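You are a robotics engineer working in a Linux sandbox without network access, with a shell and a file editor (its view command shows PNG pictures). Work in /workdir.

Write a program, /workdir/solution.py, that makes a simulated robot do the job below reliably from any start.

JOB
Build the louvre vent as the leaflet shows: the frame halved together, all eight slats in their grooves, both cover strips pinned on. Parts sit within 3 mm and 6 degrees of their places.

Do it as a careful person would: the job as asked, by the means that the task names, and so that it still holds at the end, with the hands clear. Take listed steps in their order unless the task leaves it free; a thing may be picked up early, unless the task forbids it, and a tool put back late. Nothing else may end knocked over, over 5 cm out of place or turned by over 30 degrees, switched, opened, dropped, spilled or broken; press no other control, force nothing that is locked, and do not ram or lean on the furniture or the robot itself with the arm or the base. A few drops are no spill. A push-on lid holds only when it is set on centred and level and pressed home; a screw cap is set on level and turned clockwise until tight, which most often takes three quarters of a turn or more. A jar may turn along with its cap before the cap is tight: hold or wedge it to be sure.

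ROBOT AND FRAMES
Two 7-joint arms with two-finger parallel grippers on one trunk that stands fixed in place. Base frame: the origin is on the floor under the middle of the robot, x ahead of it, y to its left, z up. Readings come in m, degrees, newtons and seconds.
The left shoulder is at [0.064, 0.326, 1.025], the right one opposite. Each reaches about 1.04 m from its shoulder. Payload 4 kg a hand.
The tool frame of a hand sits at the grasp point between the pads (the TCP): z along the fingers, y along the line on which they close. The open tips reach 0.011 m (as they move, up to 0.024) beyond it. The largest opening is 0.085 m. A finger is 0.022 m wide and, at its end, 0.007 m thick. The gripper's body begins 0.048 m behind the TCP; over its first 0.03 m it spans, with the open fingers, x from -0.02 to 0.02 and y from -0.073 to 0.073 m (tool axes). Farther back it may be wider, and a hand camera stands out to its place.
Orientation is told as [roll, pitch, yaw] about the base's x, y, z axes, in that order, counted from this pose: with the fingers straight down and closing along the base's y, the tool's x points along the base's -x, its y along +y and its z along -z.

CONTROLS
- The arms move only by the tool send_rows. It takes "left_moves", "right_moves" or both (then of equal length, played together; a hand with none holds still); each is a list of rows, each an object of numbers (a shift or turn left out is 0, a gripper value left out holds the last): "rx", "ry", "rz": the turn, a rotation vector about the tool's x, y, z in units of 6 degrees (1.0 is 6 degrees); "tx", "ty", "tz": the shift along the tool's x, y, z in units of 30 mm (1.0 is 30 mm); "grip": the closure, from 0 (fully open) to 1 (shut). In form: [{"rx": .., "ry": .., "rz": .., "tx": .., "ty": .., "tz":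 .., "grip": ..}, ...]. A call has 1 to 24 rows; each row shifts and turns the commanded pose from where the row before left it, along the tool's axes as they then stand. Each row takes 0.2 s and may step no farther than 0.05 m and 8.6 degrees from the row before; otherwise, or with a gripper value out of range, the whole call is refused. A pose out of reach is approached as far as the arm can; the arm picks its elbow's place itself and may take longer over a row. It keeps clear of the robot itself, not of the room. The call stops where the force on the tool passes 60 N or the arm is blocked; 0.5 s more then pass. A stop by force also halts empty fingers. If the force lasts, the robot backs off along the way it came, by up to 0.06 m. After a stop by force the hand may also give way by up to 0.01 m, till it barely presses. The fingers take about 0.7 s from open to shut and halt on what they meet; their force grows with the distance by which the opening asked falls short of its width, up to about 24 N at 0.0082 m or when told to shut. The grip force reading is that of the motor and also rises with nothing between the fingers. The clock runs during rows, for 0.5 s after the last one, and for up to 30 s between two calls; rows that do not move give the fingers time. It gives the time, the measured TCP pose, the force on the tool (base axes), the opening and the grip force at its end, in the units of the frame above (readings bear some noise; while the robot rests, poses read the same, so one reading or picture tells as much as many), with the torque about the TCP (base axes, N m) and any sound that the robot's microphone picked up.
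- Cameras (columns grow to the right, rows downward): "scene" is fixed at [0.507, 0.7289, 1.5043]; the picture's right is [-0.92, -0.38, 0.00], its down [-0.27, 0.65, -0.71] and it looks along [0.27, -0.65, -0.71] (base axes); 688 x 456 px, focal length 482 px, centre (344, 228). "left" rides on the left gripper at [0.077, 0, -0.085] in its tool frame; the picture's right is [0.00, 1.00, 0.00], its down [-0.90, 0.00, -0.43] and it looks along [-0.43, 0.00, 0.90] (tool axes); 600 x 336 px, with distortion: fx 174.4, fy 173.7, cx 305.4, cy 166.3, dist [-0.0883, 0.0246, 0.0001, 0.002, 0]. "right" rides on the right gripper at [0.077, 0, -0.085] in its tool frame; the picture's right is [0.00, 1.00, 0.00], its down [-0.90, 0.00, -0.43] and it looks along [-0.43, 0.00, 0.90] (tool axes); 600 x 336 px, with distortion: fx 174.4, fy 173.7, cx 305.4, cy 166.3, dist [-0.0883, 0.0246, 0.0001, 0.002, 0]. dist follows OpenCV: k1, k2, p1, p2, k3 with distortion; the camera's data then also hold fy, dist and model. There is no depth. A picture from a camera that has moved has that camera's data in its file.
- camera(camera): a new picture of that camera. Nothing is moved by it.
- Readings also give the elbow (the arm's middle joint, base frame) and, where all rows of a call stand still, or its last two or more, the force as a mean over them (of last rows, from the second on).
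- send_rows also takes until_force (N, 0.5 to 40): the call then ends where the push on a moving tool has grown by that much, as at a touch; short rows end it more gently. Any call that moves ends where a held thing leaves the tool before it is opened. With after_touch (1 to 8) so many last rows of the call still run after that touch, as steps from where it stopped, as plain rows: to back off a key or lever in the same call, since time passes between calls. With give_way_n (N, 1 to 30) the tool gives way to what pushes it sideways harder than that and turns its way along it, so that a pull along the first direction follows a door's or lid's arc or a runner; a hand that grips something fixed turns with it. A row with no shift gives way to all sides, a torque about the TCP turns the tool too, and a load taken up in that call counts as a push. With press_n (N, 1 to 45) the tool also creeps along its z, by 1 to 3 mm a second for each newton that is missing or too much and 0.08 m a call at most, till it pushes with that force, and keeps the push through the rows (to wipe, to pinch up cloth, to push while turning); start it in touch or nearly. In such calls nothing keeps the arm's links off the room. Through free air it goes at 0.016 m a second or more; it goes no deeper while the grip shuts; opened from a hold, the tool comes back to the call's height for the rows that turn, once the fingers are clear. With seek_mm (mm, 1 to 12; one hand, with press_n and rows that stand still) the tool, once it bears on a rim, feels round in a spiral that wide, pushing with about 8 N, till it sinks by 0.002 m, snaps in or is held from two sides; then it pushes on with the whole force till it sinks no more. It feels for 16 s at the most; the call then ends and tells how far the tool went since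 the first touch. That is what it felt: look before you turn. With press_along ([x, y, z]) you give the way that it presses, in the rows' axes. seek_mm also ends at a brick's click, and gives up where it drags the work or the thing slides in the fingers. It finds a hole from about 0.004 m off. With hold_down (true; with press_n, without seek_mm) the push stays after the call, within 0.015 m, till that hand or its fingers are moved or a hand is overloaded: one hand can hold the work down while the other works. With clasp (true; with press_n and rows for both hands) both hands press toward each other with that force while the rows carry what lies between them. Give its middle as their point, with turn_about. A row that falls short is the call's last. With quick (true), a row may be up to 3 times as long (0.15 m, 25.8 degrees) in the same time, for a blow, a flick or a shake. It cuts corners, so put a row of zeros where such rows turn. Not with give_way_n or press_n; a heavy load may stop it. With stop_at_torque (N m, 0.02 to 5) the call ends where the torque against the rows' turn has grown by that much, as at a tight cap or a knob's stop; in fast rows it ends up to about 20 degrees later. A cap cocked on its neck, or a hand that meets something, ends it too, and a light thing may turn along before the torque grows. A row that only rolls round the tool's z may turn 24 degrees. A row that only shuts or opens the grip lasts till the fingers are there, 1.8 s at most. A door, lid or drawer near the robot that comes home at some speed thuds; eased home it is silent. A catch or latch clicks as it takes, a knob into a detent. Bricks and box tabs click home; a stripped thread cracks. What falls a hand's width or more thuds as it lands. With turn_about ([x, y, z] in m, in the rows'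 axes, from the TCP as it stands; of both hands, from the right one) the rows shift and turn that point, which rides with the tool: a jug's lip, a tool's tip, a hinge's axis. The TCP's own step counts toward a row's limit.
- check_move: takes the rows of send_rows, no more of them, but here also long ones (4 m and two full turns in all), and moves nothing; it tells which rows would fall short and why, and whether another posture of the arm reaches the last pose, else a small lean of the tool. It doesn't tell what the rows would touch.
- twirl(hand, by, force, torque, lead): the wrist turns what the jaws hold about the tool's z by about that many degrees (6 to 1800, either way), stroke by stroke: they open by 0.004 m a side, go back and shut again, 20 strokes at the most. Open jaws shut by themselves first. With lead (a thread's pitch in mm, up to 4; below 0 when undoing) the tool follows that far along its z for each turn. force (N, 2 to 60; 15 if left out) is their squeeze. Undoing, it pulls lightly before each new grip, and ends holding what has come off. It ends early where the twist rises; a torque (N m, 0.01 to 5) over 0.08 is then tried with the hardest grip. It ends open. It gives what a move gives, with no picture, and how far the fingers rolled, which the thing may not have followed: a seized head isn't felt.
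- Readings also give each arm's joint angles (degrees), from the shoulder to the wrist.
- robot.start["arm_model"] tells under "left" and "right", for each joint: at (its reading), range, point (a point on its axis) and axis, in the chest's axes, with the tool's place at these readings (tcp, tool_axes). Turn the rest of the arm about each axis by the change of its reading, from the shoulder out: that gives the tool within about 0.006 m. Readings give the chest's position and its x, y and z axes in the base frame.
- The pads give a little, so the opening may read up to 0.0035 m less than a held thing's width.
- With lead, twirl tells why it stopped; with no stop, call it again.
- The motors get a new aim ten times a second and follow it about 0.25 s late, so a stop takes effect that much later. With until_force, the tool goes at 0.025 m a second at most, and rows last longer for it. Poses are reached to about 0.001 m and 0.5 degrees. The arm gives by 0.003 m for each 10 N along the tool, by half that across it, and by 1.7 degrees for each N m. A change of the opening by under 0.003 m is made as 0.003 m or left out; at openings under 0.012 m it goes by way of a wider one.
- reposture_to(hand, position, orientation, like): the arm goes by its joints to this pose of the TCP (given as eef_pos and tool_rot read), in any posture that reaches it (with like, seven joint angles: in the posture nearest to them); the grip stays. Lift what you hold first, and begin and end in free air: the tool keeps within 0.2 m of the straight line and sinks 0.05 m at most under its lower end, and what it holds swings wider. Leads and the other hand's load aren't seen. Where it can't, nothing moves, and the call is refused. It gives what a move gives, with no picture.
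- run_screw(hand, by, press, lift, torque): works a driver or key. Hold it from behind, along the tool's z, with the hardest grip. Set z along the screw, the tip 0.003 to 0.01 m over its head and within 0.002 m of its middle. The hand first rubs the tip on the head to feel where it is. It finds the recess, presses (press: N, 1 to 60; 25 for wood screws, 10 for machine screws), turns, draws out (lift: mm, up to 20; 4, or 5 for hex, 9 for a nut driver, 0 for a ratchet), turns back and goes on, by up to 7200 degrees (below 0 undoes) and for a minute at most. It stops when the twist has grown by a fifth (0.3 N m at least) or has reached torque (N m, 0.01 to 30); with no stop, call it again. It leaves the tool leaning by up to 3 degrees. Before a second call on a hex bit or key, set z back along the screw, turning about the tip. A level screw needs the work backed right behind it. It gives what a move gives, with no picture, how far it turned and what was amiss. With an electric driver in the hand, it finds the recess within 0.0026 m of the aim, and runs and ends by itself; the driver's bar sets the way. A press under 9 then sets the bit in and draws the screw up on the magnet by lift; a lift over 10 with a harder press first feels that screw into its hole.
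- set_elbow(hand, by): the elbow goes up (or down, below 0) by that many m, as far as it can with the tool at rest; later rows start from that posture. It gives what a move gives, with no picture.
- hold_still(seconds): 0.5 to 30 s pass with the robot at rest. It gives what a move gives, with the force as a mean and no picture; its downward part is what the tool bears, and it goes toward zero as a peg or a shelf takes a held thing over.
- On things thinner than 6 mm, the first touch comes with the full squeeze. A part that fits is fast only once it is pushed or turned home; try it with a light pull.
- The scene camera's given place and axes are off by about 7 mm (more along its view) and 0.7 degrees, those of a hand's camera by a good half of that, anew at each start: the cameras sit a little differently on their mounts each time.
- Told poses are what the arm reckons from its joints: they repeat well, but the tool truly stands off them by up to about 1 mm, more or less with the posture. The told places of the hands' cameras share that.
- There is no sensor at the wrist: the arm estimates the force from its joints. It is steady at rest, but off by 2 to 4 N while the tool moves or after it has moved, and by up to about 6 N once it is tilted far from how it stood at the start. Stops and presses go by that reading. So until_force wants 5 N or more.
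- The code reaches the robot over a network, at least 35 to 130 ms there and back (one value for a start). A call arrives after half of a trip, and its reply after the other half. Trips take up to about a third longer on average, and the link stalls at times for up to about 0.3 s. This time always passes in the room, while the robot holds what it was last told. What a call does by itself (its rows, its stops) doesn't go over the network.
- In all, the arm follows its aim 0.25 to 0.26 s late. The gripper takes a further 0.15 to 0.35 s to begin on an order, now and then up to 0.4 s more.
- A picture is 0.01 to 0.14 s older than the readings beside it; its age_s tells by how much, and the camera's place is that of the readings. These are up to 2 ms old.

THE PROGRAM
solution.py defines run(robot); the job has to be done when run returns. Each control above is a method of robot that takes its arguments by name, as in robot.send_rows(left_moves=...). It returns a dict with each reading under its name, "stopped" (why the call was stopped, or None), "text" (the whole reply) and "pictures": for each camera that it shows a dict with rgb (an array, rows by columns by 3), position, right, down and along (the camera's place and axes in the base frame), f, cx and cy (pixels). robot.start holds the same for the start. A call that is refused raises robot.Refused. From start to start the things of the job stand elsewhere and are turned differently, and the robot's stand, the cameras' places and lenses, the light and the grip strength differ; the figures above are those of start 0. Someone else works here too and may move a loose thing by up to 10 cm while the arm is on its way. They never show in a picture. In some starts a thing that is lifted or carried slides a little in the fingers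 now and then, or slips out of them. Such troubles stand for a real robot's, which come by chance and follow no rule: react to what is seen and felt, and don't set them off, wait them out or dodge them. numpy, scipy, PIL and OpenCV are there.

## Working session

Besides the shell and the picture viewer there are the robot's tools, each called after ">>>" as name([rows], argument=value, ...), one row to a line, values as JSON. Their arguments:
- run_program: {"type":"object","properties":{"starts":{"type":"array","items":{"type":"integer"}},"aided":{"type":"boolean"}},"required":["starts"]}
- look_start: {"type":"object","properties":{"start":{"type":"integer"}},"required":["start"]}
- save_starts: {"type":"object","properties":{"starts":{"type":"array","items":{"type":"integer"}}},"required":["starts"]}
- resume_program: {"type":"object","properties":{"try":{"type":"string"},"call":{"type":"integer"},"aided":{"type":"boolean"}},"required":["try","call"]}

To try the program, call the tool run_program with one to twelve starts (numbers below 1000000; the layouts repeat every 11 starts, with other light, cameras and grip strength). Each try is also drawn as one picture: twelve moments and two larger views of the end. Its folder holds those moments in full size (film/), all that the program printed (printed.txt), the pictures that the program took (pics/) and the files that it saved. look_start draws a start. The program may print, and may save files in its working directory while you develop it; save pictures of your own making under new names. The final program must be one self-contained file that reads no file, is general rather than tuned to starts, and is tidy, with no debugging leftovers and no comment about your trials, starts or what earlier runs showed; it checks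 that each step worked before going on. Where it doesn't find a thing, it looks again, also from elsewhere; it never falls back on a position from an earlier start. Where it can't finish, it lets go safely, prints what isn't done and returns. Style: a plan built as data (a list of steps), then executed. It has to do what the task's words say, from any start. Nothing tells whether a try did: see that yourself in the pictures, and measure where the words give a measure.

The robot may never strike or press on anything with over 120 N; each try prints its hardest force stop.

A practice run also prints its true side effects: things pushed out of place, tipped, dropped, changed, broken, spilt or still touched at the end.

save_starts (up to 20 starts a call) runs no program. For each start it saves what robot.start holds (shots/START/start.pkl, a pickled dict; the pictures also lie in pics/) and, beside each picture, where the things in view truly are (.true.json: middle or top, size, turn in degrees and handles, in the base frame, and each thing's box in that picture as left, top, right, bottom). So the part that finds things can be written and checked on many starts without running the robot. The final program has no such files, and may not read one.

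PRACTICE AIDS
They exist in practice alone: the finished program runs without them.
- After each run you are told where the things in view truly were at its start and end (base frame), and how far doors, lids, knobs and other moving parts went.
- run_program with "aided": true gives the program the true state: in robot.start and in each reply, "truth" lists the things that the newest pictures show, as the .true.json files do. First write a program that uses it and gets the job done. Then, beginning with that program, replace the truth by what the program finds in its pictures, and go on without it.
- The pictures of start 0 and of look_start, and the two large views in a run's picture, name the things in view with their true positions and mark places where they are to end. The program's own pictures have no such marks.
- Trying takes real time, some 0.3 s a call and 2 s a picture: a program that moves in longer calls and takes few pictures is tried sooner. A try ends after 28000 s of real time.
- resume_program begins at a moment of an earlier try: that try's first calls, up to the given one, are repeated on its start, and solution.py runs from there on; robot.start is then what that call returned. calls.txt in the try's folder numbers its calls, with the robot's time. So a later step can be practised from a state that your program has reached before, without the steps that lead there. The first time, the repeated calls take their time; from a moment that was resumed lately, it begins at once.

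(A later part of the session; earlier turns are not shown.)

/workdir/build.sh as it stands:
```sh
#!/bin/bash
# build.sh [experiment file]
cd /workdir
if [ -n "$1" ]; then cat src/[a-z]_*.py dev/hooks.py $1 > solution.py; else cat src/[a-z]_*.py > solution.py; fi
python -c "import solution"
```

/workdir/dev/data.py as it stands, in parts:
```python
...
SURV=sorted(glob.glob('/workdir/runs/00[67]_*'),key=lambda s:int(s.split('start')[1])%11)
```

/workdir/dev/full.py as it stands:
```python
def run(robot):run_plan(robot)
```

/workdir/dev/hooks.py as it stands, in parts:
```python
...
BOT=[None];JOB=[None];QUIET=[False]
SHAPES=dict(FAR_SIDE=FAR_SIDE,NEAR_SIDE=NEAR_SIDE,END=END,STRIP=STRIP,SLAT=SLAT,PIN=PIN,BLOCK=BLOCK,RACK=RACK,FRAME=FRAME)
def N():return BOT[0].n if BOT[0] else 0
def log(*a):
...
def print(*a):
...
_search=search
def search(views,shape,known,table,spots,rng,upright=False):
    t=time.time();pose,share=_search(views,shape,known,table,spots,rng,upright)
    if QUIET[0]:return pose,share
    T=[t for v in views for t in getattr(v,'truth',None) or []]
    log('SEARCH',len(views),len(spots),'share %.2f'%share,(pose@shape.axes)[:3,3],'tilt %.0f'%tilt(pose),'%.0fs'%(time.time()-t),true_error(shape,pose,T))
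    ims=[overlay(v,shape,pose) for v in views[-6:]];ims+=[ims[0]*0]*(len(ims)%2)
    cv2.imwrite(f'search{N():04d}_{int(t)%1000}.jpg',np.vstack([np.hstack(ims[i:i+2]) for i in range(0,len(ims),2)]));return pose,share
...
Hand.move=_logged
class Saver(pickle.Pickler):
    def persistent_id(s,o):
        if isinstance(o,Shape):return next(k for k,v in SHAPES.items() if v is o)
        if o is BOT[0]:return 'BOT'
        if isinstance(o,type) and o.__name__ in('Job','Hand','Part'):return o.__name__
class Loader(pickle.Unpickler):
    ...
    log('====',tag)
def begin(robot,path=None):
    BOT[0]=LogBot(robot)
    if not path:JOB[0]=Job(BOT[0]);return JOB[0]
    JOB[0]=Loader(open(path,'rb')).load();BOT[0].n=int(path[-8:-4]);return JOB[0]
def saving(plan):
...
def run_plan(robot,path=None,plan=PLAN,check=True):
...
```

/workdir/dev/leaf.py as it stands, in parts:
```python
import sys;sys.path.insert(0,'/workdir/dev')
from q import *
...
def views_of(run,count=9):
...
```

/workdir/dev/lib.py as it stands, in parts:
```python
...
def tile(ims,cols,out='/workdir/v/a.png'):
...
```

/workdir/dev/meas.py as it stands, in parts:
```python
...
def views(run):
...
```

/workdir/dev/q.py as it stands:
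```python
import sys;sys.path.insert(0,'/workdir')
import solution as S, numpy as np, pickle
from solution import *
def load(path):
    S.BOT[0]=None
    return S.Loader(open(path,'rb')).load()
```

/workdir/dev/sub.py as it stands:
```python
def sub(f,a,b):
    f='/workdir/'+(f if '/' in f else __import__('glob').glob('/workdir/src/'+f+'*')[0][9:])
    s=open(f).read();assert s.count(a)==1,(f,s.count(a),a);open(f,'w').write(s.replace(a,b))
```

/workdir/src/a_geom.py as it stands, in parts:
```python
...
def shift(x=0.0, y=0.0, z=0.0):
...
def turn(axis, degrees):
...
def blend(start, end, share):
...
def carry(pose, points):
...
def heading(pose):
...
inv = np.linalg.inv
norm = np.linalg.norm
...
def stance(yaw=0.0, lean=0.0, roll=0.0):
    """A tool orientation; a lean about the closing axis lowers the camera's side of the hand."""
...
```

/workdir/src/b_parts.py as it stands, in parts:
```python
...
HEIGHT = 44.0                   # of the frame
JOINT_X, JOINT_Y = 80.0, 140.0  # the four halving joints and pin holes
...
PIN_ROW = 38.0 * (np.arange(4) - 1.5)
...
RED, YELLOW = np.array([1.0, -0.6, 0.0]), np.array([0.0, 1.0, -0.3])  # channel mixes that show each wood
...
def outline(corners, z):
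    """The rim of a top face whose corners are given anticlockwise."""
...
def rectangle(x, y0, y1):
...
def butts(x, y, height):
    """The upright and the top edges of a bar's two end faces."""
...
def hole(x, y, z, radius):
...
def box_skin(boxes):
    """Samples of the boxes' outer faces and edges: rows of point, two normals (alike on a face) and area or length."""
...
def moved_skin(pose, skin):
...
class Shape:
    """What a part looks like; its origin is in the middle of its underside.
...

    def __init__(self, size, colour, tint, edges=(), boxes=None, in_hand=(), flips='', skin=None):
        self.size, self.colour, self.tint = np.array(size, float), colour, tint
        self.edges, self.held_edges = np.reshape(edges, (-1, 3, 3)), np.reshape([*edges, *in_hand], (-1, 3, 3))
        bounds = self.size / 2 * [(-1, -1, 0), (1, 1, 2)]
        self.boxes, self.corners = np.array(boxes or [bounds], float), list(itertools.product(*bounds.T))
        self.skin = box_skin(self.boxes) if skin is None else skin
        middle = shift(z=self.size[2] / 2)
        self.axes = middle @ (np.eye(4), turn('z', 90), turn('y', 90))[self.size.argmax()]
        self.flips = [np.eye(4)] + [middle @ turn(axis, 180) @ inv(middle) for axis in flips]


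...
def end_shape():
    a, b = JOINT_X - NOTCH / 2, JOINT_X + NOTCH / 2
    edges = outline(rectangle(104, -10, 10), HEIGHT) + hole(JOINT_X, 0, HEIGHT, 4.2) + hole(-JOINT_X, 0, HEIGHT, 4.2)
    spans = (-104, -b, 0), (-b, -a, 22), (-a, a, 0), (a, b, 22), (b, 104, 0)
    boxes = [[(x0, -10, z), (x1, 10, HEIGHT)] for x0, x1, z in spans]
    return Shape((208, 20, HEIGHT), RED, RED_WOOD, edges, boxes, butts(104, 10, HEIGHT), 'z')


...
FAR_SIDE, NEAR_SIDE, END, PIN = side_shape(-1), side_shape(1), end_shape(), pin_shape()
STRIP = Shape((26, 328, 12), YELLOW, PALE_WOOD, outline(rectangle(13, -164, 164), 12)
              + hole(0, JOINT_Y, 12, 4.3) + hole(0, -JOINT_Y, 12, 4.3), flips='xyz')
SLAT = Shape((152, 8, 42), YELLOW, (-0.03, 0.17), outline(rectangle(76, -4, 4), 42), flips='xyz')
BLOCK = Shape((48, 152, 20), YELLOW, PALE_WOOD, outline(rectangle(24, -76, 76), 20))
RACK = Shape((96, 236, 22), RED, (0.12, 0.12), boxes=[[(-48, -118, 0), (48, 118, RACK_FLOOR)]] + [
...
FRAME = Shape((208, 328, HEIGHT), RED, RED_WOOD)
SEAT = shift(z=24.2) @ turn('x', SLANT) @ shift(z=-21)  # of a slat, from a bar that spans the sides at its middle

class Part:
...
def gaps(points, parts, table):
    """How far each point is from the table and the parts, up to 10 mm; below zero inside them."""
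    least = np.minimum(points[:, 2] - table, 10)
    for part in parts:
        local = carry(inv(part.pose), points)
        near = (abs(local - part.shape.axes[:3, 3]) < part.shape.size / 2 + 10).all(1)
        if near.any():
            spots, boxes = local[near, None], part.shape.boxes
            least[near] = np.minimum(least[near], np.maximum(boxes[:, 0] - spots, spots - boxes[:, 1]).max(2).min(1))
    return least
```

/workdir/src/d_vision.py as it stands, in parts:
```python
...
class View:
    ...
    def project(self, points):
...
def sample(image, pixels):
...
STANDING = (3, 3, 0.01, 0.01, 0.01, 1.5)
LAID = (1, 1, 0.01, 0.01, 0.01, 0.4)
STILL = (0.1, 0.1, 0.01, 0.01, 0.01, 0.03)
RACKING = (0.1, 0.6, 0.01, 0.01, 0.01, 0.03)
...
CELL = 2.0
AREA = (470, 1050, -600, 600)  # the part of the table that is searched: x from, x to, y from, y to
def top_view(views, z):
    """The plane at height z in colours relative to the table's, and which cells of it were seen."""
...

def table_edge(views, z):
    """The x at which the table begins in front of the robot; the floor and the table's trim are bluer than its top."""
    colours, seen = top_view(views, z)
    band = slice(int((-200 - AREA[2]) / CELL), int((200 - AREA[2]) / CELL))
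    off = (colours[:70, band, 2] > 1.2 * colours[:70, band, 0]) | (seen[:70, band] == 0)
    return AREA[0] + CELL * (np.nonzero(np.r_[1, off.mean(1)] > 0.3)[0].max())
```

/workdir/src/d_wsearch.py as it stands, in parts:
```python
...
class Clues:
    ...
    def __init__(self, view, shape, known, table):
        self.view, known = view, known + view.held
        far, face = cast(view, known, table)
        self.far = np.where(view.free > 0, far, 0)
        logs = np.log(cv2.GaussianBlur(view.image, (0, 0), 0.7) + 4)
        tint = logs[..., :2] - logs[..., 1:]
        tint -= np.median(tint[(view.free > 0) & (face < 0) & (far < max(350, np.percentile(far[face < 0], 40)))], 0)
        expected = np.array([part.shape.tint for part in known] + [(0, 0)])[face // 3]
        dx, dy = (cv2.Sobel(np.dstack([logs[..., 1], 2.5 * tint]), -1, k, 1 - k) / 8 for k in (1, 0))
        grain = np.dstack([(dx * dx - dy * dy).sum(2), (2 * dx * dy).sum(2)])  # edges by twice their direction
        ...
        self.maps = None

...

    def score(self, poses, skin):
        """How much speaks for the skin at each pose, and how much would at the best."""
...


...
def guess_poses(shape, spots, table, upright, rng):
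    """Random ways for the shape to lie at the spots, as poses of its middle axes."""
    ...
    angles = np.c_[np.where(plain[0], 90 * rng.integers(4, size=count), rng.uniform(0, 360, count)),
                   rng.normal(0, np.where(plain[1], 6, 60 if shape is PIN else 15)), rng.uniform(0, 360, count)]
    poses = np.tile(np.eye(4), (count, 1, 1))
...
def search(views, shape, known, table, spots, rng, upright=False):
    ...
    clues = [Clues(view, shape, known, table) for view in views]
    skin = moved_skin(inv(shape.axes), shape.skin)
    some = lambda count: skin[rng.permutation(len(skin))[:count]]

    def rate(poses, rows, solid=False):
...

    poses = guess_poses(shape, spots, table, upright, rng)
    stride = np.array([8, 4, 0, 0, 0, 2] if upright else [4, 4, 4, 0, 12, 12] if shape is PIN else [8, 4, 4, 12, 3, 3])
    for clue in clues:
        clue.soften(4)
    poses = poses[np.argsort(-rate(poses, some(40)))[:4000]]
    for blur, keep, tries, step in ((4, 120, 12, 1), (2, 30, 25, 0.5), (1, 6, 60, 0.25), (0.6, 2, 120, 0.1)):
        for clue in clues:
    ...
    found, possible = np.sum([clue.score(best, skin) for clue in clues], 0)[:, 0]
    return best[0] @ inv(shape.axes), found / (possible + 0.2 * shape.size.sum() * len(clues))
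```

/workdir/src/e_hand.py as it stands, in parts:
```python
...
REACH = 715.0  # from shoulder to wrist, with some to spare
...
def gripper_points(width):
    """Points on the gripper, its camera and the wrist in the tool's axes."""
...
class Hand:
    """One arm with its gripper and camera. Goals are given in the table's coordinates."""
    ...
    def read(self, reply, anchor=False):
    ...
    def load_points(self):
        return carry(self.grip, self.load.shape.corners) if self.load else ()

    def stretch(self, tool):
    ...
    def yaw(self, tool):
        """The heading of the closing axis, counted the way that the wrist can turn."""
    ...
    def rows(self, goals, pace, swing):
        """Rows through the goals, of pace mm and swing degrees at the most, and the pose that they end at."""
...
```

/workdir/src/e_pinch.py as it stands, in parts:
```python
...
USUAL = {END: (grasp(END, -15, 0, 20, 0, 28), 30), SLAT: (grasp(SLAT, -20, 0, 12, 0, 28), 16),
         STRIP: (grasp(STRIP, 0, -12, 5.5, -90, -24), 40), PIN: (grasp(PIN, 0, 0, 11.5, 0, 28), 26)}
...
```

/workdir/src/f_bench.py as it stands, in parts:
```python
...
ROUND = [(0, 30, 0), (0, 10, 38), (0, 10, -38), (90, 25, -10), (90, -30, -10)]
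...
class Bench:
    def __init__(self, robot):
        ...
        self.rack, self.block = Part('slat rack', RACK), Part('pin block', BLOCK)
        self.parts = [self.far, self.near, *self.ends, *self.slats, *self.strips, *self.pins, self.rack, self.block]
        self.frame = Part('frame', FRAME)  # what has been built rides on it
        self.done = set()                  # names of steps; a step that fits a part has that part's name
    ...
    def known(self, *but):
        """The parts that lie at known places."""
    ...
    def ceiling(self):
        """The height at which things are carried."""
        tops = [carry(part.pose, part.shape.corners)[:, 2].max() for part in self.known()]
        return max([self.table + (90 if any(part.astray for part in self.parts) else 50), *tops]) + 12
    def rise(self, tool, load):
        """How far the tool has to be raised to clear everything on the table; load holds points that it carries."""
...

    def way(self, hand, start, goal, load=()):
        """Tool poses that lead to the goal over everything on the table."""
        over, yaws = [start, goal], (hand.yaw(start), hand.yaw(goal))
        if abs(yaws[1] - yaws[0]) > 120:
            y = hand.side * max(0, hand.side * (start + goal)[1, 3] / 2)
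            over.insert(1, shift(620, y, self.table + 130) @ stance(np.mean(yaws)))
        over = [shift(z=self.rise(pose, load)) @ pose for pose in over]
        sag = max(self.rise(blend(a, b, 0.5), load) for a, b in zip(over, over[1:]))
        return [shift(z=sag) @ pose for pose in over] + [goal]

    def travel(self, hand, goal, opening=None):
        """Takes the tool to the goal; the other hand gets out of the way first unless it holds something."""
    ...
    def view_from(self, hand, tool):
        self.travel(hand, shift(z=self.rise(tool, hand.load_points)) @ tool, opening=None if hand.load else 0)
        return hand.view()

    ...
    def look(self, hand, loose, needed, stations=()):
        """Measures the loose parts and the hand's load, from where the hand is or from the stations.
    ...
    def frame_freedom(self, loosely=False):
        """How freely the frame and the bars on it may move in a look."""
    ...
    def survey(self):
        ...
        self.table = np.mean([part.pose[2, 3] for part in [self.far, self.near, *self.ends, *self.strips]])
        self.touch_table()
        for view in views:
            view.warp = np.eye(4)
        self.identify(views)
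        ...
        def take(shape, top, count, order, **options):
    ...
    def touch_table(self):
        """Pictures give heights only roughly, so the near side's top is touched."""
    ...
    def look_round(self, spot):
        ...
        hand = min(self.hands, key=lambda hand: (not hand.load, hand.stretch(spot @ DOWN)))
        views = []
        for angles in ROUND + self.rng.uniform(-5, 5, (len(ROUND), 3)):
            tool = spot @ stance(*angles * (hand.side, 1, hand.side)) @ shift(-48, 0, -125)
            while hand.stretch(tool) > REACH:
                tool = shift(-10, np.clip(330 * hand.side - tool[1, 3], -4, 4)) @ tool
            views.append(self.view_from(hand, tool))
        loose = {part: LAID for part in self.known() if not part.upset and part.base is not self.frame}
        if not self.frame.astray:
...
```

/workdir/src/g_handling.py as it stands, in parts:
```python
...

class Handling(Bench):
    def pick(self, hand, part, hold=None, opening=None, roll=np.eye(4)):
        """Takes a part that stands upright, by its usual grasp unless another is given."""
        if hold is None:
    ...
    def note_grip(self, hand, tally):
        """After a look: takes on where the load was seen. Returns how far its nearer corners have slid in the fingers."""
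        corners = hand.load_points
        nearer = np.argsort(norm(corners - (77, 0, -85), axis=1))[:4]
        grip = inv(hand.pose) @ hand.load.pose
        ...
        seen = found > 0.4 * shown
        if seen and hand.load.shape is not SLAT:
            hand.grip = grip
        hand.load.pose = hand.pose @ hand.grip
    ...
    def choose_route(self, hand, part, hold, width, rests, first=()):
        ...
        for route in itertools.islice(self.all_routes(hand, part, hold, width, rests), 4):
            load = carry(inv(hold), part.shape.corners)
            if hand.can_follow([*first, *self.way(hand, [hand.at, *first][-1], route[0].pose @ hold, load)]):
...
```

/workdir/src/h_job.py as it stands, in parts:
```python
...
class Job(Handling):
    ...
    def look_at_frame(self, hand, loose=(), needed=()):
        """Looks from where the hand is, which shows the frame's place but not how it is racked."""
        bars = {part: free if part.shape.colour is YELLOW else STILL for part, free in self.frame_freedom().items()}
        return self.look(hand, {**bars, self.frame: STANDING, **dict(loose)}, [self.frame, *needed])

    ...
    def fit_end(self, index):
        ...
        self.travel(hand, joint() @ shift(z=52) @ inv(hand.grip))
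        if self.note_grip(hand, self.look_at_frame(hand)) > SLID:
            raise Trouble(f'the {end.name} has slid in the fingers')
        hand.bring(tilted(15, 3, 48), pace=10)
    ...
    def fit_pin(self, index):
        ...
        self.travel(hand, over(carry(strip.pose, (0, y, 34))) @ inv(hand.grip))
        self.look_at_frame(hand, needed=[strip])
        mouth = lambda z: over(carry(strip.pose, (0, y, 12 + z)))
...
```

View /workdir/v/a.png

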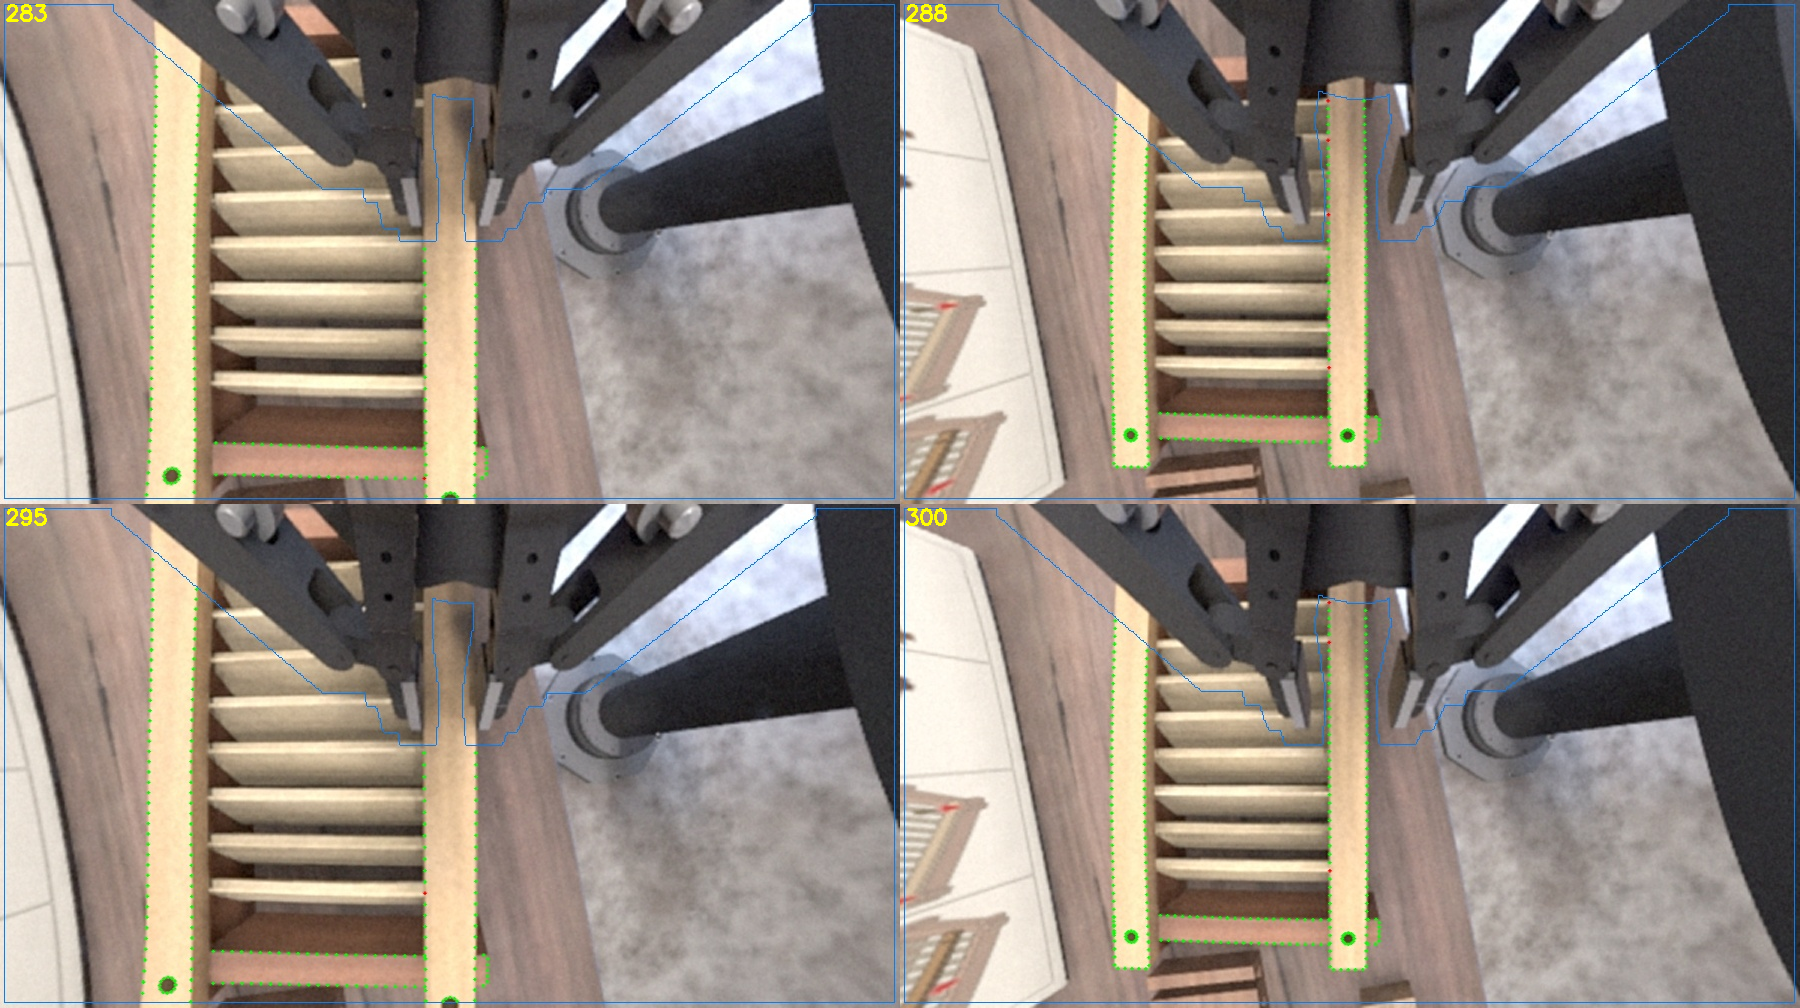

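```bash
cd /workdir; sed -i 's#f=$(ls -d /workdir/runs/$1\* | tail -1)/dev.txt#f=/workdir/runs/$1/dev.txt#' lg; ./lg 029_start1 301 337 all | grep -v "slat\|side" | cut -c1-150; grep -h "pin . HELD" runs/029_start*/dev.txt | cut -c1-110
```

```text
[301]   move left [585.9 290.1 852.7] err [-0.13  0.28 -0.05] F [ 0.8 -1.3  0.1] w 25.9 st 402 
[302] fit left 1 warp [ 0.    0.23 -0.18 -0.02  0.01  0.01] ((6, 4, 2.5, 2),)
[302]        pin block  [-0.49  0.28  0.    0.    0.   -0.38] [[41, 41], [14, 14]]  
[303]   move left [585.7 290.  827.5] err [ 0.36 -0.02 -0.39] F [ 0.1  0.  -0.1] w 25.9 st 396 
[304]   move left [585.  290.4 797.6] err [-0.35  0.37 -0.29] F [1.6 0.9 0.3] w 25.9 st 391 
[306] CAN_FOLLOW True
[306] CHOOSE_ROUTE [array([763., 150., 777.])]
[307]   move left [752.5 145.8 864.8] err [ 0.52 -0.87 -0.8 ] F [-0.8 -0.7  0.3] w 16.1 st 605 
[308] fit left 1 warp [ 0.   -0.03  0.02  0.02 -0.01 -0.01] ((6, 4, 2.5, 2),)
[308]        frame  [-0.17  0.18 -0.   -0.    0.   -0.27] [[0, 0], [0, 0]]  
[308]        end 1  [ 0.49  0.2  -0.   -0.    0.   -0.27] [[32, 32], [0, 0]]  TRUE [-1.8 -0.9  0.1]
[308]        end 2  [-0.83  0.18  0.   -0.    0.   -0.27] [[0, 0], [0, 0]] missed TRUE [ 0.1 -0.2  0.1]
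[308]        cover strip 1  [-0.2  -2.08 -0.   -0.    0.   -0.15] [[67, 73], [11, 11]]  TRUE [-0.4 -0.4  0.1]
[308]        cover strip 2  [-0.17  0.56  0.   -0.    0.   -0.27] [[0, 0], [0, 0]] missed TRUE [-0.4 -1.2  0.1]
[308]        pin 2 HELD [ 1.37 -0.61  0.04  0.    0.    0.  ] [[6, 6], [5, 5]]  TRUE [-121.7  221.   -66.9] BIG at [0.589, 0.329, 0.769] yaw -78.0 til
[309]   move left [752.2 144.8 849.2] err [ 0.37  0.23 -0.01] F [-0.3  0.7  0.1] w 16.1 st 604 
[310]   move left [752.3 144.5 847.4] err [ 0.4  -0.12  0.21] F [-0.3  0.6  0.5] w 16.1 st 604 
[311]   move left [752.1 144.6 844.9] err [ 0.21 -0.01 -0.29] F [0.8 0.4 0.3] w 16.1 st 604 
[312]   move left [752.4 144.8 843. ] err [ 0.52  0.2  -0.19] F [0.4 0.8 0.3] w 16.1 st 603 
[313]   move left [752.3 144.9 841. ] err [ 0.44  0.31 -0.2 ] F [0.1 0.7 0.6] w 16.1 st 603 
[314]   move left [752.3 144.8 839.6] err [0.45 0.21 0.4 ] F [-0.3  1.   1.1] w 16.1 st 603 
[315]   move left [752.3 144.6 836.9] err [ 0.46  0.02 -0.3 ] F [0.7 0.7 0.9] w 16.1 st 603 
[316]   move left [752.2 144.6 835.4] err [0.38 0.03 0.19] F [0.9 0.2 1.2] w 16.1 st 602 
[316] FEEL 0.0 11s
[317]   move left [753.3 145.5 833.8] err [ 0.51  0.65 -0.37] F [ 0.1 -0.1  1.5] w 16.1 st 603 
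[318]   move left [753.2 145.2 832.9] err [0.41 0.35 0.63] F [0.1 0.2 1.6] w 16.1 st 602 
[319]   move left [753.1 145.2 831.1] err [0.31 0.35 0.73] F [0.6 0.1 3. ] w 16.1 st 602 
[320]   move left [753.1 145.2 831.1] err [0.31 0.35 2.63] F [-0.8  0.5  6.1] w 16.1 st 601 
[320] FEEL 6.4 6s
[321]   move left [753.1 145.4 834.2] err [0.31 0.55 0.03] F [ 0.2 -0.1  0.5] w 16.1 st 603 
[322]   move left [754.2 145.7 834.4] err [-0.23  0.39  0.23] F [ 0.2 -0.3  0.7] w 16.1 st 603 
[323]   move left [754.3 145.9 831.6] err [-0.13  0.59 -0.67] F [ 0.6 -0.4 -0.6] w 16.1 st 603 
[324]   move left [755.6 145.4 831.2] err [1.17 0.09 0.83] F [ 1.4 -0.6  1.3] w 16.1 st 603 
[325]   move left [755.5 145.3 831.1] err [ 1.07 -0.01  2.63] F [ 1.4 -0.2  3.7] w 16.1 st 603 
[325] FEEL 6.4 7s
[326]   move left [754.7 145.1 834.5] err [ 0.27 -0.21  0.33] F [ 0.2 -0.9  1.3] w 16.1 st 604 
[327]   move left [753.4 146.7 834.4] err [0.18 0.2  0.23] F [ 0.1 -1.  -0.1] w 16.1 st 602 
[328]   move left [753.8 146.8 832.2] err [ 0.58  0.3  -0.07] F [ 0.4 -0.9 -0.7] w 16.1 st 602 
[329]   move left [753.7 147.  831. ] err [0.49 0.5  0.63] F [ 0.7 -1.1  0.8] w 16.1 st 601 
[330]   move left [753.7 147.  831. ] err [0.49 0.5  2.53] F [-0.5 -0.8  3.5] w 16.1 st 601 
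[330] FEEL 6.3 7s
[331]   move left [753.4 146.8 834.3] err [0.18 0.3  0.13] F [-0.2 -1.4  0. ] w 16.1 st 602 
[332]   move left [752.3 146.3 833.8] err [ 0.72  0.26 -0.37] F [ 0.7 -0.5  0.7] w 16.1 st 601 
[333]   move left [752.3 146.1 831.4] err [ 0.72  0.06 -0.87] F [ 0.8 -0.9  0.8] w 16.1 st 600 
[334]   move left [752.4 146.1 830.6] err [0.82 0.06 0.23] F [ 1.2 -0.9  0.9] w 16.1 st 601 
[335]   move left [752.2 146.3 829. ] err [0.62 0.26 0.53] F [ 0.4 -0.3  1.5] w 16.1 st 600 
[336]   move left [752.2 146.2 828. ] err [0.62 0.16 1.43] F [-0.7 -0.1 -0.3] w 16.1 st 600 
[337]   move left [752.  146.1 824.6] err [ 0.42  0.06 -0.07] F [0.  0.7 0.2] w 16.1 st 600 
[337] FEEL 0.0 18s
[337] SINK [-0.85  1.47] 56s
[279]        pin 1 HELD [-1.87 -0.3  -0.    0.   -0.    0.  ] [[6, 6], [5, 5]]  TRUE [-305.1  364.4  -67.6] BI
[308]        pin 2 HELD [ 1.37 -0.61  0.04  0.    0.    0.  ] [[6, 6], [5, 5]]  TRUE [-121.7  221.   -66.9] BI
[352]        pin 3 HELD [ 0.31  0.52  0.01 -0.   -0.    0.  ] [[6, 6], [5, 5]]  TRUE [-0.4 -0.2 -0.3]
[397]        pin 4 HELD [ 1.24 -0.54  0.03  0.    0.    0.  ] [[5, 6], [5, 5]] missed TRUE [-1.5  0.1 -0.6]
[333]        pin 1 HELD [ 0.44  0.33  0.02 -0.   -0.    0.  ] [[6, 6], [5, 5]]  TRUE [-299.2  405.1  -65.8] BI
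[362]        pin 2 HELD [ 0.19  0.15  0.01 -0.   -0.    0.  ] [[6, 6], [5, 5]]  TRUE [-114.1  250.8  -67.5] BI
[391]        pin 3 HELD [ 0.63  0.21  0.01 -0.    0.    0.  ] [[3, 6], [4, 5]] missed TRUE [-0.4  0.7  0.4]
[437]        pin 4 HELD [ 0.13  1.1  -0.01 -0.    0.   -0.  ] [[8, 11], [4, 5]]  TRUE [ 0.5 -1.3  0.7]
[282]        pin 1 HELD [ 1.2  -0.    0.04  0.    0.    0.  ] [[6, 6], [5, 5]]  TRUE [-343.4  307.5  -68.2] BI
[328]        pin 2 HELD [-0.06  0.38  0.01 -0.   -0.    0.  ] [[7, 7], [5, 5]]  TRUE [-202.4  199.7  -68.1] BI
[373]        pin 3 HELD [ 1.29 -0.06  0.04  0.   -0.    0.  ] [[6, 6], [5, 5]]  TRUE [-0.3  0.2  0.5]
[402]        pin 4 HELD [ 1.79 -0.67  0.03  0.    0.   -0.  ] [[3, 4], [5, 5]] missed TRUE [-1.5  0.6 -0.4]
[421]        pin 1 HELD [ 0.54 -0.09  0.02 -0.   -0.   -0.  ] [[6, 6], [5, 5]]  TRUE [-326.1  292.1  -66.2] BI
[427]        pin 1 HELD [ 3.59 -0.1   0.07 -0.    0.   -0.  ] [[6, 6], [5, 5]]  TRUE [-328.7  293.7  -53.6] BI
[466]        pin 2 HELD [ 0.78  0.1   0.02 -0.    0.    0.  ] [[6, 6], [5, 5]]  TRUE [-199.  178.  -68.] BIG a
[495]        pin 3 HELD [ 1.14  0.    0.03 -0.    0.   -0.  ] [[4, 4], [5, 5]] missed TRUE [-1.1  0.7  1. ]
[524]        pin 4 HELD [ 1.63 -0.04  0.03  0.    0.   -0.  ] [[4, 4], [5, 5]] missed TRUE [-1.7  0.5  0.6]
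```

```bash
cd /workdir; cp -r src src_v2; cat > /tmp/e.py <<'E'
import sys;sys.path.insert(0,'/workdir/dev')
from sub import sub
sub('b_','''        self.skin = box_skin(self.boxes) if skin is None else skin
''','''        self.hull = list(itertools.product(*(np.linspace(a, b, int((b - a) / 45) + 2) for a, b in bounds.T)))
        self.skin = box_skin(self.boxes) if skin is None else skin
''')
sub('b_','''SEAT = shift''','''LEAFLET = Shape((200, 430, 270), None, (0, 0), boxes=[[(15 * k - 100, -215, 45 * k), (100, 215, 45 * k + 45)] for k in range(6)],
                skin=())  # it leans back from its foot
SEAT = shift''')
sub('d_v','''def table_edge(views, z):''','''def find_leaflet(views, z):
    """The leaflet's pose, or None if it isn't near; its paper is much brighter and bluer than the table."""
    colours, _ = top_view(views, z)
    paper = (colours[..., 2] > np.maximum(1.6, colours[..., 0])).astype(np.float32)
    grid = np.stack(np.meshgrid(*[CELL * np.arange(-110, 111)] * 2, 0, indexing='ij'), -1)[:, :, 0]
    best, pose = 0.4, None
    for angle in range(-30, 31, 2):
        behind, along, _ = np.moveaxis(carry(turn('z', -angle), grid), 2, 0)
        foot = np.sign(behind) * (abs(behind) < 12) * (abs(along) < 210)
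        _, score, _, (j, i) = cv2.minMaxLoc(cv2.filter2D(paper, -1, foot / (foot > 0).sum()))
        if score > best:
            best, pose = score, shift(AREA[0] + CELL * i, AREA[2] + CELL * j, z) @ turn('z', angle) @ shift(100)
    return pose


def table_edge(views, z):''')
sub('d_w','''        self.far = np.where(view.free > 0, far, 0)
''','''        printed = np.array([part.shape is LEAFLET for part in known] + [False])[face // 3]
        self.far = np.where((view.free > 0) & ~printed, far, 0)
''')
sub('e_h','return carry(self.grip, self.load.shape.corners) if self.load else ()','return carry(self.grip, self.load.shape.hull) if self.load else ()')
sub('f_','''        self.parts = [self.far, self.near, *self.ends, *self.slats, *self.strips, *self.pins, self.rack, self.block]
''','''        self.leaflet = Part('leaflet', LEAFLET)
        self.parts = [self.far, self.near, *self.ends, *self.slats, *self.strips, *self.pins,
                      self.rack, self.block, self.leaflet]
''')
sub('f_','[:, 2].max() for part in self.known()]','[:, 2].max() for part in self.known(self.leaflet)]')
sub('f_','''    def way(self, hand, start, goal, load=()):
        """Tool poses that lead to the goal over everything on the table."""
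        over, yaws = [start, goal], (hand.yaw(start), hand.yaw(goal))
        if abs(yaws[1] - yaws[0]) > 120:
            y = hand.side * max(0, hand.side * (start + goal)[1, 3] / 2)
            over.insert(1, shift(620, y, self.table + 130) @ stance(np.mean(yaws)))
        over = [shift(z=self.rise(pose, load)) @ pose for pose in over]
        sag = max(self.rise(blend(a, b, 0.5), load) for a, b in zip(over, over[1:]))
        return [shift(z=sag) @ pose for pose in over] + [goal]
''','''    def excess(self, hand, tool, load):
        """By how many mm the tool is too far out for the arm, and too near the leaflet."""
        leaflet = [self.leaflet] * (self.leaflet.pose is not None)
        gap = gaps(carry(tool, np.vstack([gripper_points(40), *load])), leaflet, 0).min()
        return np.maximum([hand.stretch(tool) - REACH, 10 - gap], 0)

    def way(self, hand, start, goal, load=()):
        """Tool poses that lead to the goal over everything on the table, and round the front of the leaflet."""
        raised = lambda pose: shift(z=self.rise(pose, load)) @ pose
        first, last, yaws = raised(start), raised(goal), (hand.yaw(start), hand.yaw(goal))
        middle = blend(first, last, 0.5)
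        if abs(yaws[1] - yaws[0]) > 120:
            middle = shift(620, hand.side * max(0, hand.side * middle[1, 3]), self.table + 130) @ stance(np.mean(yaws))
        allowed = np.maximum(self.excess(hand, first, load), self.excess(hand, last, load)) + 1
        for back in range(0, 161, 20):
            over = first, raised(shift(-back) @ middle), last
            between = [blend(a, b, share) for a, b in zip(over, over[1:]) for share in np.linspace(0, 1, 9)]
            if all((self.excess(hand, pose, load) < allowed).all() for pose in between):
                break
        sag = max(self.rise(pose, load) for pose in between)
        return [shift(z=sag) @ pose for pose in over] + [goal]
''')
sub('f_','''        self.travel(hand, shift(z=self.rise(tool, hand.load_points)) @ tool, opening=None if hand.load else 0)
''','''        """A picture from the pose, or from as near it as the hand can safely go."""
        tool = shift(z=self.rise(tool, hand.load_points)) @ tool
        while self.excess(hand, tool, hand.load_points).any() and tool[0, 3] > 500:
            tool = shift(-10, np.clip(330 * hand.side - tool[1, 3], -4, 4)) @ tool
        self.travel(hand, tool, opening=None if hand.load else 0)
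''')
sub('f_','''        views = []
        for angles in ROUND + self.rng.uniform(-5, 5, (len(ROUND), 3)):
            tool = spot @ stance(*angles * (hand.side, 1, hand.side)) @ shift(-48, 0, -125)
            while hand.stretch(tool) > REACH:
                tool = shift(-10, np.clip(330 * hand.side - tool[1, 3], -4, 4)) @ tool
            views.append(self.view_from(hand, tool))
        loose = {part: LAID for part in self.known() if''','''        views = [self.view_from(hand, spot @ stance(*angles * (hand.side, 1, hand.side)) @ shift(-48, 0, -125))
                 for angles in ROUND + self.rng.uniform(-5, 5, (len(ROUND), 3))]
        loose = {part: LAID for part in self.known(self.leaflet) if''')
sub('f_','''        self.touch_table()
        for view in views:
''','''        self.leaflet.pose = find_leaflet(views, self.table)
        self.touch_table()
        for view in views:
''')
sub('g_','''        corners = hand.load_points
''','''        corners = carry(hand.grip, hand.load.shape.corners)
''')
sub('g_','''        if seen and hand.load.shape is not SLAT:
''','''        if seen and slid > BLURRED.get(hand.load.shape, 0):
''')
sub('g_','''

class Handling(Bench):''','''BLURRED = {SLAT: np.inf, STRIP: 5.0}       # up to this slide, the grasp tells a held part's place better than a look


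class Handling(Bench):''')
sub('g_','load = carry(inv(hold), part.shape.corners)','load = carry(inv(hold), part.shape.hull)')
sub('h_','''        return self.look(hand, {**bars, self.frame: STANDING, **dict(loose)}, [self.frame, *needed])''','''        return self.look(hand, {**bars, **dict(loose)}, [self.frame, *needed])''')
sub('h_','''        bars = {part: free if part.shape.colour is YELLOW else STILL for part, free in self.frame_freedom().items()}
''','''        bars = {part: STILL if part.shape in (FAR_SIDE, NEAR_SIDE, END) else free
                for part, free in self.frame_freedom().items()}
''')
sub('h_','self.look_at_frame(hand, needed=[strip])','self.look_at_frame(hand, {self.frame: RESTING}, [strip])')
sub('h_','self.note_grip(hand, self.look_at_frame(hand))\n            hop','self.note_grip(hand, self.look_at_frame(hand, {self.frame: RESTING}))\n            hop')
sub('d_v','STILL = (','RESTING = (0.5, 0.5, 0.01, 0.01, 0.01, 0.08)\nSTILL = (')
sub('dev/hooks.py','FRAME=FRAME)','FRAME=FRAME,LEAFLET=LEAFLET)')
sub('dev/hooks.py',"JOB[0]=Loader(open(path,'rb')).load();BOT[0].n=int(path[-8:-4]);return JOB[0]","JOB[0]=upgrade(Loader(open(path,'rb')).load());BOT[0].n=int(path[-8:-4]);return JOB[0]")
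sub('dev/hooks.py',"def begin(robot","""def upgrade(job):
    if not hasattr(job,'leaflet'):job.leaflet=Part('leaflet',LEAFLET,shift(980,0,740));job.parts.append(job.leaflet)
    return job
def begin(robot""")
sub('dev/q.py',"return S.Loader(open(path,'rb')).load()","return S.upgrade(S.Loader(open(path,'rb')).load())")
E
python /tmp/e.py; ./build.sh dev/full.py; cat > /tmp/t.py <<'E'
import sys,time;sys.path.insert(0,'/workdir/dev')
from leaf import *
S.QUIET[0]=True
for run in SURV:
    v=views_of(run);t=time.time();p=find_leaflet(v,740)
    print(run[-8:],carry(p,[(-100,-210,0),(-100,210,0)])[:,:2].round().tolist(),heading(p).round(),'%.1f'%(time.time()-t))
    if run.endswith('19'):L=p
job=load('/workdir/runs/029_start8/state0388.pkl');job.leaflet.pose=L
h=job.right;s=job.strips[0];hold=USUAL[STRIP][0];start=s.pose@hold;goal=job.far.pose@shift(z=56)@hold;h.take(s,inv(hold))
t=time.time();print([p[:3,3].round() for p in job.way(h,start,goal,h.load_points)],time.time()-t)
E
python /tmp/t.py
```

```text
[0] 7_start0 [[947.0, -244.0], [961.0, 176.0]] -2.0 0.3
[0] 7_start1 [[970.0, -338.0], [970.0, 82.0]] 0.0 0.3
[0] _start13 [[911.0, -216.0], [897.0, 204.0]] 2.0 0.3
[0] 6_start3 [[934.0, -251.0], [862.0, 163.0]] 10.0 0.4
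[0] 7_start4 [[963.0, -122.0], [905.0, 294.0]] 8.0 0.4
[0] 7_start5 [[878.0, -140.0], [878.0, 280.0]] 0.0 0.4
[0] 7_start6 [[933.0, -229.0], [903.0, 189.0]] 4.0 0.4
[0] _start18 [[1017.0, -188.0], [959.0, 228.0]] 8.0 0.4
[0] _start19 [[872.0, -231.0], [944.0, 183.0]] -10.0 0.4
[0] 7_start9 [[918.0, -168.0], [1034.0, 236.0]] -16.0 0.4
[0] _start10 [[896.0, -240.0], [896.0, 180.0]] 0.0 0.3
[0] [array([ 716., -343.,  830.]), array([ 666., -190.,  830.]), array([777., -37., 830.]), array([777., -37., 824.])] 0.0234377384185791
```

```bash
cd /workdir; cat > /tmp/e.py <<'E'
import sys;sys.path.insert(0,'/workdir/dev')
from sub import sub
sub('b_',"in_hand=(), flips='', skin=None):\n        self.size, self.colour, self.tint = np.array(size, float), colour, tint","in_hand=(), flips='', skin=None, holes=()):\n        self.size, self.colour, self.tint, self.holes = np.array(size, float), colour, tint, holes")
sub('b_',"butts(104, 10, HEIGHT), 'z')","butts(104, 10, HEIGHT), 'z',\n                 holes=[(-JOINT_X, 0), (JOINT_X, 0)])")
sub('b_',"hole(0, -JOINT_Y, 12, 4.3), flips='xyz')","hole(0, -JOINT_Y, 12, 4.3), flips='xyz', holes=[(0, -JOINT_Y), (0, JOINT_Y)])")
sub('b_',"outline(rectangle(24, -76, 76), 20))","outline(rectangle(24, -76, 76), 20), holes=[(0, y) for y in PIN_ROW])")
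sub('b_','''            least[near] = np.minimum(least[near], np.maximum(boxes[:, 0] - spots, spots - boxes[:, 1]).max(2).min(1))
''','''            gap = np.maximum(boxes[:, 0] - spots, spots - boxes[:, 1]).max(2).min(1)
            for centre in part.shape.holes:
                gap = np.maximum(gap, 4.5 - norm(local[near, :2] - centre, axis=1))
            least[near] = np.minimum(least[near], gap)
''')
sub('d_w','''    def score(self, poses, skin):''','''    def colour_at(self, points):
        points = carry(inv(self.view.camera) @ self.view.warp, points)
        far, colour = sample(self.maps[..., :2], self.view.project(points).reshape(1000, -1, 2)).reshape(-1, 2).T
        return colour * (norm(points, axis=1) < far + 8)

    def score(self, poses, skin):''')
sub('d_w','''                   rng.normal(0, np.where(plain[1], 6, 60 if shape is PIN else 15)), rng.uniform(0, 360, count)]''','''                   rng.normal(0, np.where(plain[1], 6, 15)), rng.uniform(0, 360, count)]''')
sub('d_w','''def search(views''','''def guess_pin_poses(clues, spots, table, rng):
    """Random ways for a pin to lie, as poses of its head, at those spots and heights that have its colour."""
    heads = np.c_[spots.repeat(4, 0), table + rng.uniform(6, 85, 4 * len(spots))]
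    likely = heads[np.argsort(-sum(clue.colour_at(heads) for clue in clues))[:1500]]
    poses = np.tile(np.eye(4), (60000, 1, 1))
    poses[:, :3, :3] = Rotation.from_quat(rng.normal(size=(len(poses), 4))).as_matrix()
    poses[:, :3, 3] = rng.normal(rng.choice(likely, len(poses)), 1.5)
    return poses


def search(views''')
sub('d_w','''    skin = moved_skin(inv(shape.axes), shape.skin)
''','''    pivot = shift(z=13 * (shape is PIN)) @ shape.axes
    skin = moved_skin(inv(pivot), shape.skin)
''')
sub('d_w','''    poses = guess_poses(shape, spots, table, upright, rng)
''','')
sub('d_w','''    poses = poses[np.argsort(-rate(poses, some(40)))[:4000]]
''','''    poses = guess_pin_poses(clues, spots, table, rng) if shape is PIN else guess_poses(shape, spots, table, upright, rng)
    poses = poses[np.argsort(-rate(poses, some(40)))[:4000]]
''')
sub('d_w','return best[0] @ inv(shape.axes),','return best[0] @ inv(pivot),')
sub('dev/hooks.py','''    log('SEARCH',''','''    if KEEP and shape in SHAPES.values():
        with open(f'case{N():04d}_{len(spots)}.pkl','wb') as f:Saver(f).dump((views,shape,known,table,spots[:2000].mean(0),spots[:2000].std(0),len(spots),upright,T))
    log('SEARCH',''')
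sub('dev/hooks.py',"in('Job','Hand','Part')","in('Job','Hand','Part','View')")
sub('dev/hooks.py','class Saver(','''DROPS={};KEEP=[]
_send=Hand.send
def _dropping(self,rows,**o):
    if self.load and DROPS.get(self.load.name) and len(rows)>5 and not o:
        share=DROPS[self.load.name].pop(0)
        if share is not None:
            k=max(2,int(len(rows)*share));rows=[dict(r) for r in rows[:k+1]];rows[k-2]['grip']=1-(self.width+12)/85
            self.robot.send_rows(**{f'{self.name}_moves':rows})
            self.read(self.robot.send_rows(**{f'{self.name}_moves':[{'grip':1}]}),anchor=True)
            log('INJECTED DROP',self.pose[:3,3].round());rows=[{'grip':1}]
    return _send(self,rows,**o)
Hand.send=_dropping
class Saver(''')
E
python /tmp/e.py; ls runs/029_start5/state* | tail -9 | xargs -n1 basename | tr '\n' ' '; grep "==== cover strip 2" runs/029_start*/dev.txt; sed -n '270,275p' runs/029_start5/calls.txt; df -h /workdir | tail -1
cat > dev/res.py <<'E'
def run(robot):
    KEEP.append(1)
    DROPS.update({'pin 1':[0.55],'pin 2':[0.5],'pin 3':[0.45],'pin 4':[0.5]})
    run_plan(robot,'/workdir/runs/029_start5/state0273.pkl')
E
./build.sh dev/res.py
```

```text
state0249.pkl state0261.pkl state0273.pkl state0320.pkl state0365.pkl state0394.pkl state0423.pkl state0428.pkl state0430.pkl runs/029_start1/dev.txt:[270] ==== cover strip 2
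runs/029_start10/dev.txt:[324] ==== cover strip 2
runs/029_start5/dev.txt:[273] ==== cover strip 2
runs/029_start8/dev.txt:[412] ==== cover strip 2
270 431.0 s send_rows
271 432.2 s send_rows
272 433.3 s send_rows
273 433.3 s camera
274 437.4 s send_rows
275 440.3 s send_rows
/dev/vda        252G  3.8G   78G   5% /
```

>>> resume_program(try="029_start5", call=273, aided=true)

```text
start 5: the program ran to its end; ended at 1099 s after 292 calls; force stops 0; side effects: none; picture: runs/030_start5/film.png
truly, at the start (base frame, m): far vent side middle [0.791, -0.026, 0.762], turned -110.0 degrees; near vent side middle [0.603, -0.015, 0.762], turned -105.0 degrees; vent end middle [0.692, -0.224, 0.762], turned -91.0 degrees; cover strip middle [0.723, -0.334, 0.746], turned 0.0 degrees; vent end middle [0.663, -0.278, 0.762], turned -97.0 degrees; cover strip middle [0.784, -0.43, 0.746], turned -10.0 degrees; louvre slat middle [0.767, 0.404, 0.769], turned -102.0 degrees; louvre slat middle [0.761, 0.376, 0.769], turned -102.0 degrees; louvre slat middle [0.755, 0.347, 0.769], turned -102.0 degrees; louvre slat middle [0.749, 0.319, 0.769], turned -102.0 degrees; louvre slat middle [0.743, 0.29, 0.769], turned -102.0 degrees; louvre slat middle [0.736, 0.262, 0.769], turned -102.0 degrees; louvre slat middle [0.73, 0.234, 0.769], turned -102.0 degrees; louvre slat middle [0.724, 0.205, 0.769], turned -102.0 degrees; headed pin middle [0.569, 0.306, 0.769], turned -82.0 degrees; headed pin middle [0.575, 0.268, 0.769], turned -82.0 degrees
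truly, at the end (base frame, m): far vent side middle [0.79, -0.014, 0.762], turned -102.0 degrees; near vent side middle [0.633, 0.019, 0.762], turned -102.0 degrees; vent end middle [0.74, 0.14, 0.762], turned -102.0 degrees; cover strip middle [0.791, -0.014, 0.79], turned 78.0 degrees; vent end middle [0.683, -0.135, 0.762], turned -102.0 degrees; cover strip middle [0.633, 0.018, 0.79], turned 78.0 degrees; louvre slat middle [0.69, -0.097, 0.764], turned -102.0 degrees; louvre slat middle [0.697, -0.069, 0.764], turned -102.0 degrees; louvre slat middle [0.703, -0.04, 0.764], turned -102.0 degrees; louvre slat middle [0.708, -0.012, 0.764], turned -102.0 degrees; louvre slat middle [0.715, 0.016, 0.764], turned -102.0 degrees; louvre slat middle [0.721, 0.045, 0.764], turned -102.0 degrees; louvre slat middle [0.726, 0.073, 0.764], turned -102.0 degrees; louvre slat middle [0.732, 0.102, 0.764], turned -102.0 degrees; headed pin middle [0.569, 0.306, 0.769], turned -82.0 degrees; headed pin middle [0.575, 0.268, 0.769], turned -82.0 degrees
[283] pin 1: the pin 1 slipped out of the fingers
[323] pin 1: the pin 1 was not found
[363] pin 1: the pin 1 was not found
[403] pin 1: the pin 1 was not found
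[443] pin 1: the pin 1 was not found
[483] pin 1: the pin 1 was not found
[523] pin 1: the pin 1 was not found
[563] pin 1: the pin 1 was not found
[565] Not done: pin 1, pin 2, pin 3, pin 4, last check, withdrawing
```

```bash
cd /workdir; ./lg 030_start5 273 325 all | grep -v "  move" | cut -c1-170; ls runs/030_start5/ | tr '\n' ' '; cp $(ls runs/030_start5/search* | head -1) v/a.jpg
```

```text
[273] ---- begin pin 1
[276] fit left 1 warp [ 0.01  0.16 -0.11 -0.02  0.02  0.02] ((6, 4, 2.5, 2),)
[276]        pin block  [0.3  0.38 0.   0.   0.   0.05] [[38, 38], [12, 13]]  
[280] CAN_FOLLOW True
[280] CHOOSE_ROUTE [array([ 762., -152.,  777.])]
[282] INJECTED DROP [676.  -2. 862.]
[283] PRINT pin 1: the pin 1 slipped out of the fingers
[294] fit right 5 warp [-0.06  0.27 -0.11 -0.01  0.02 -0.08] ()
[294] SEARCH 5 80000 share 0.17 [678.41  10.35 785.91] tilt 131 7s TRUE [ 177.9 -178.  -118.4] BIG at [0.575, 0.268, 0.769] yaw -82.0 tilt 0
[313] SEARCH 14 250000 share 0.14 [678.25  10.14 785.98] tilt 134 18s TRUE [  60.4 -244.6 -118.1] BIG at [0.575, 0.268, 0.769] yaw -82.0 tilt 0
[323] fit left 5 warp [ 0.01 -0.03  0.21  0.01  0.05 -0.04] ()
[323] SEARCH 5 30000 share 0.15 [678.36   9.65 784.57] tilt 133 7s TRUE [ 254.    -0.4 -114.7] BIG at [0.575, 0.268, 0.769] yaw -82.0 tilt 0
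[323] PRINT pin 1: the pin 1 was not found
calls.txt case0294_80000.pkl case0313_250000.pkl case0323_30000.pkl case0334_80000.pkl case0353_250000.pkl case0363_30000.pkl case0374_80000.pkl case0393_250000.pkl case0403_30000.pkl case0414_80000.pkl case0433_250000.pkl case0443_30000.pkl case0454_80000.pkl case0473_250000.pkl case0483_30000.pkl case0494_80000.pkl case0513_250000.pkl case0523_30000.pkl case0534_80000.pkl case0553_250000.pkl case0563_30000.pkl dev.txt film film.png fit0276.jpg log.pkl pics printed.txt search0294_784.jpg search0313_827.jpg search0323_873.jpg search0334_904.jpg search0353_946.jpg search0363_988.jpg search0374_15.jpg search0393_55.jpg search0403_95.jpg search0414_122.jpg search0433_161.jpg search0443_201.jpg search0454_227.jpg search0473_267.jpg search0483_308.jpg search0494_334.jpg search0513_369.jpg search0523_407.jpg search0534_434.jpg search0553_469.jpg search0563_508.jpg solution.py 
```

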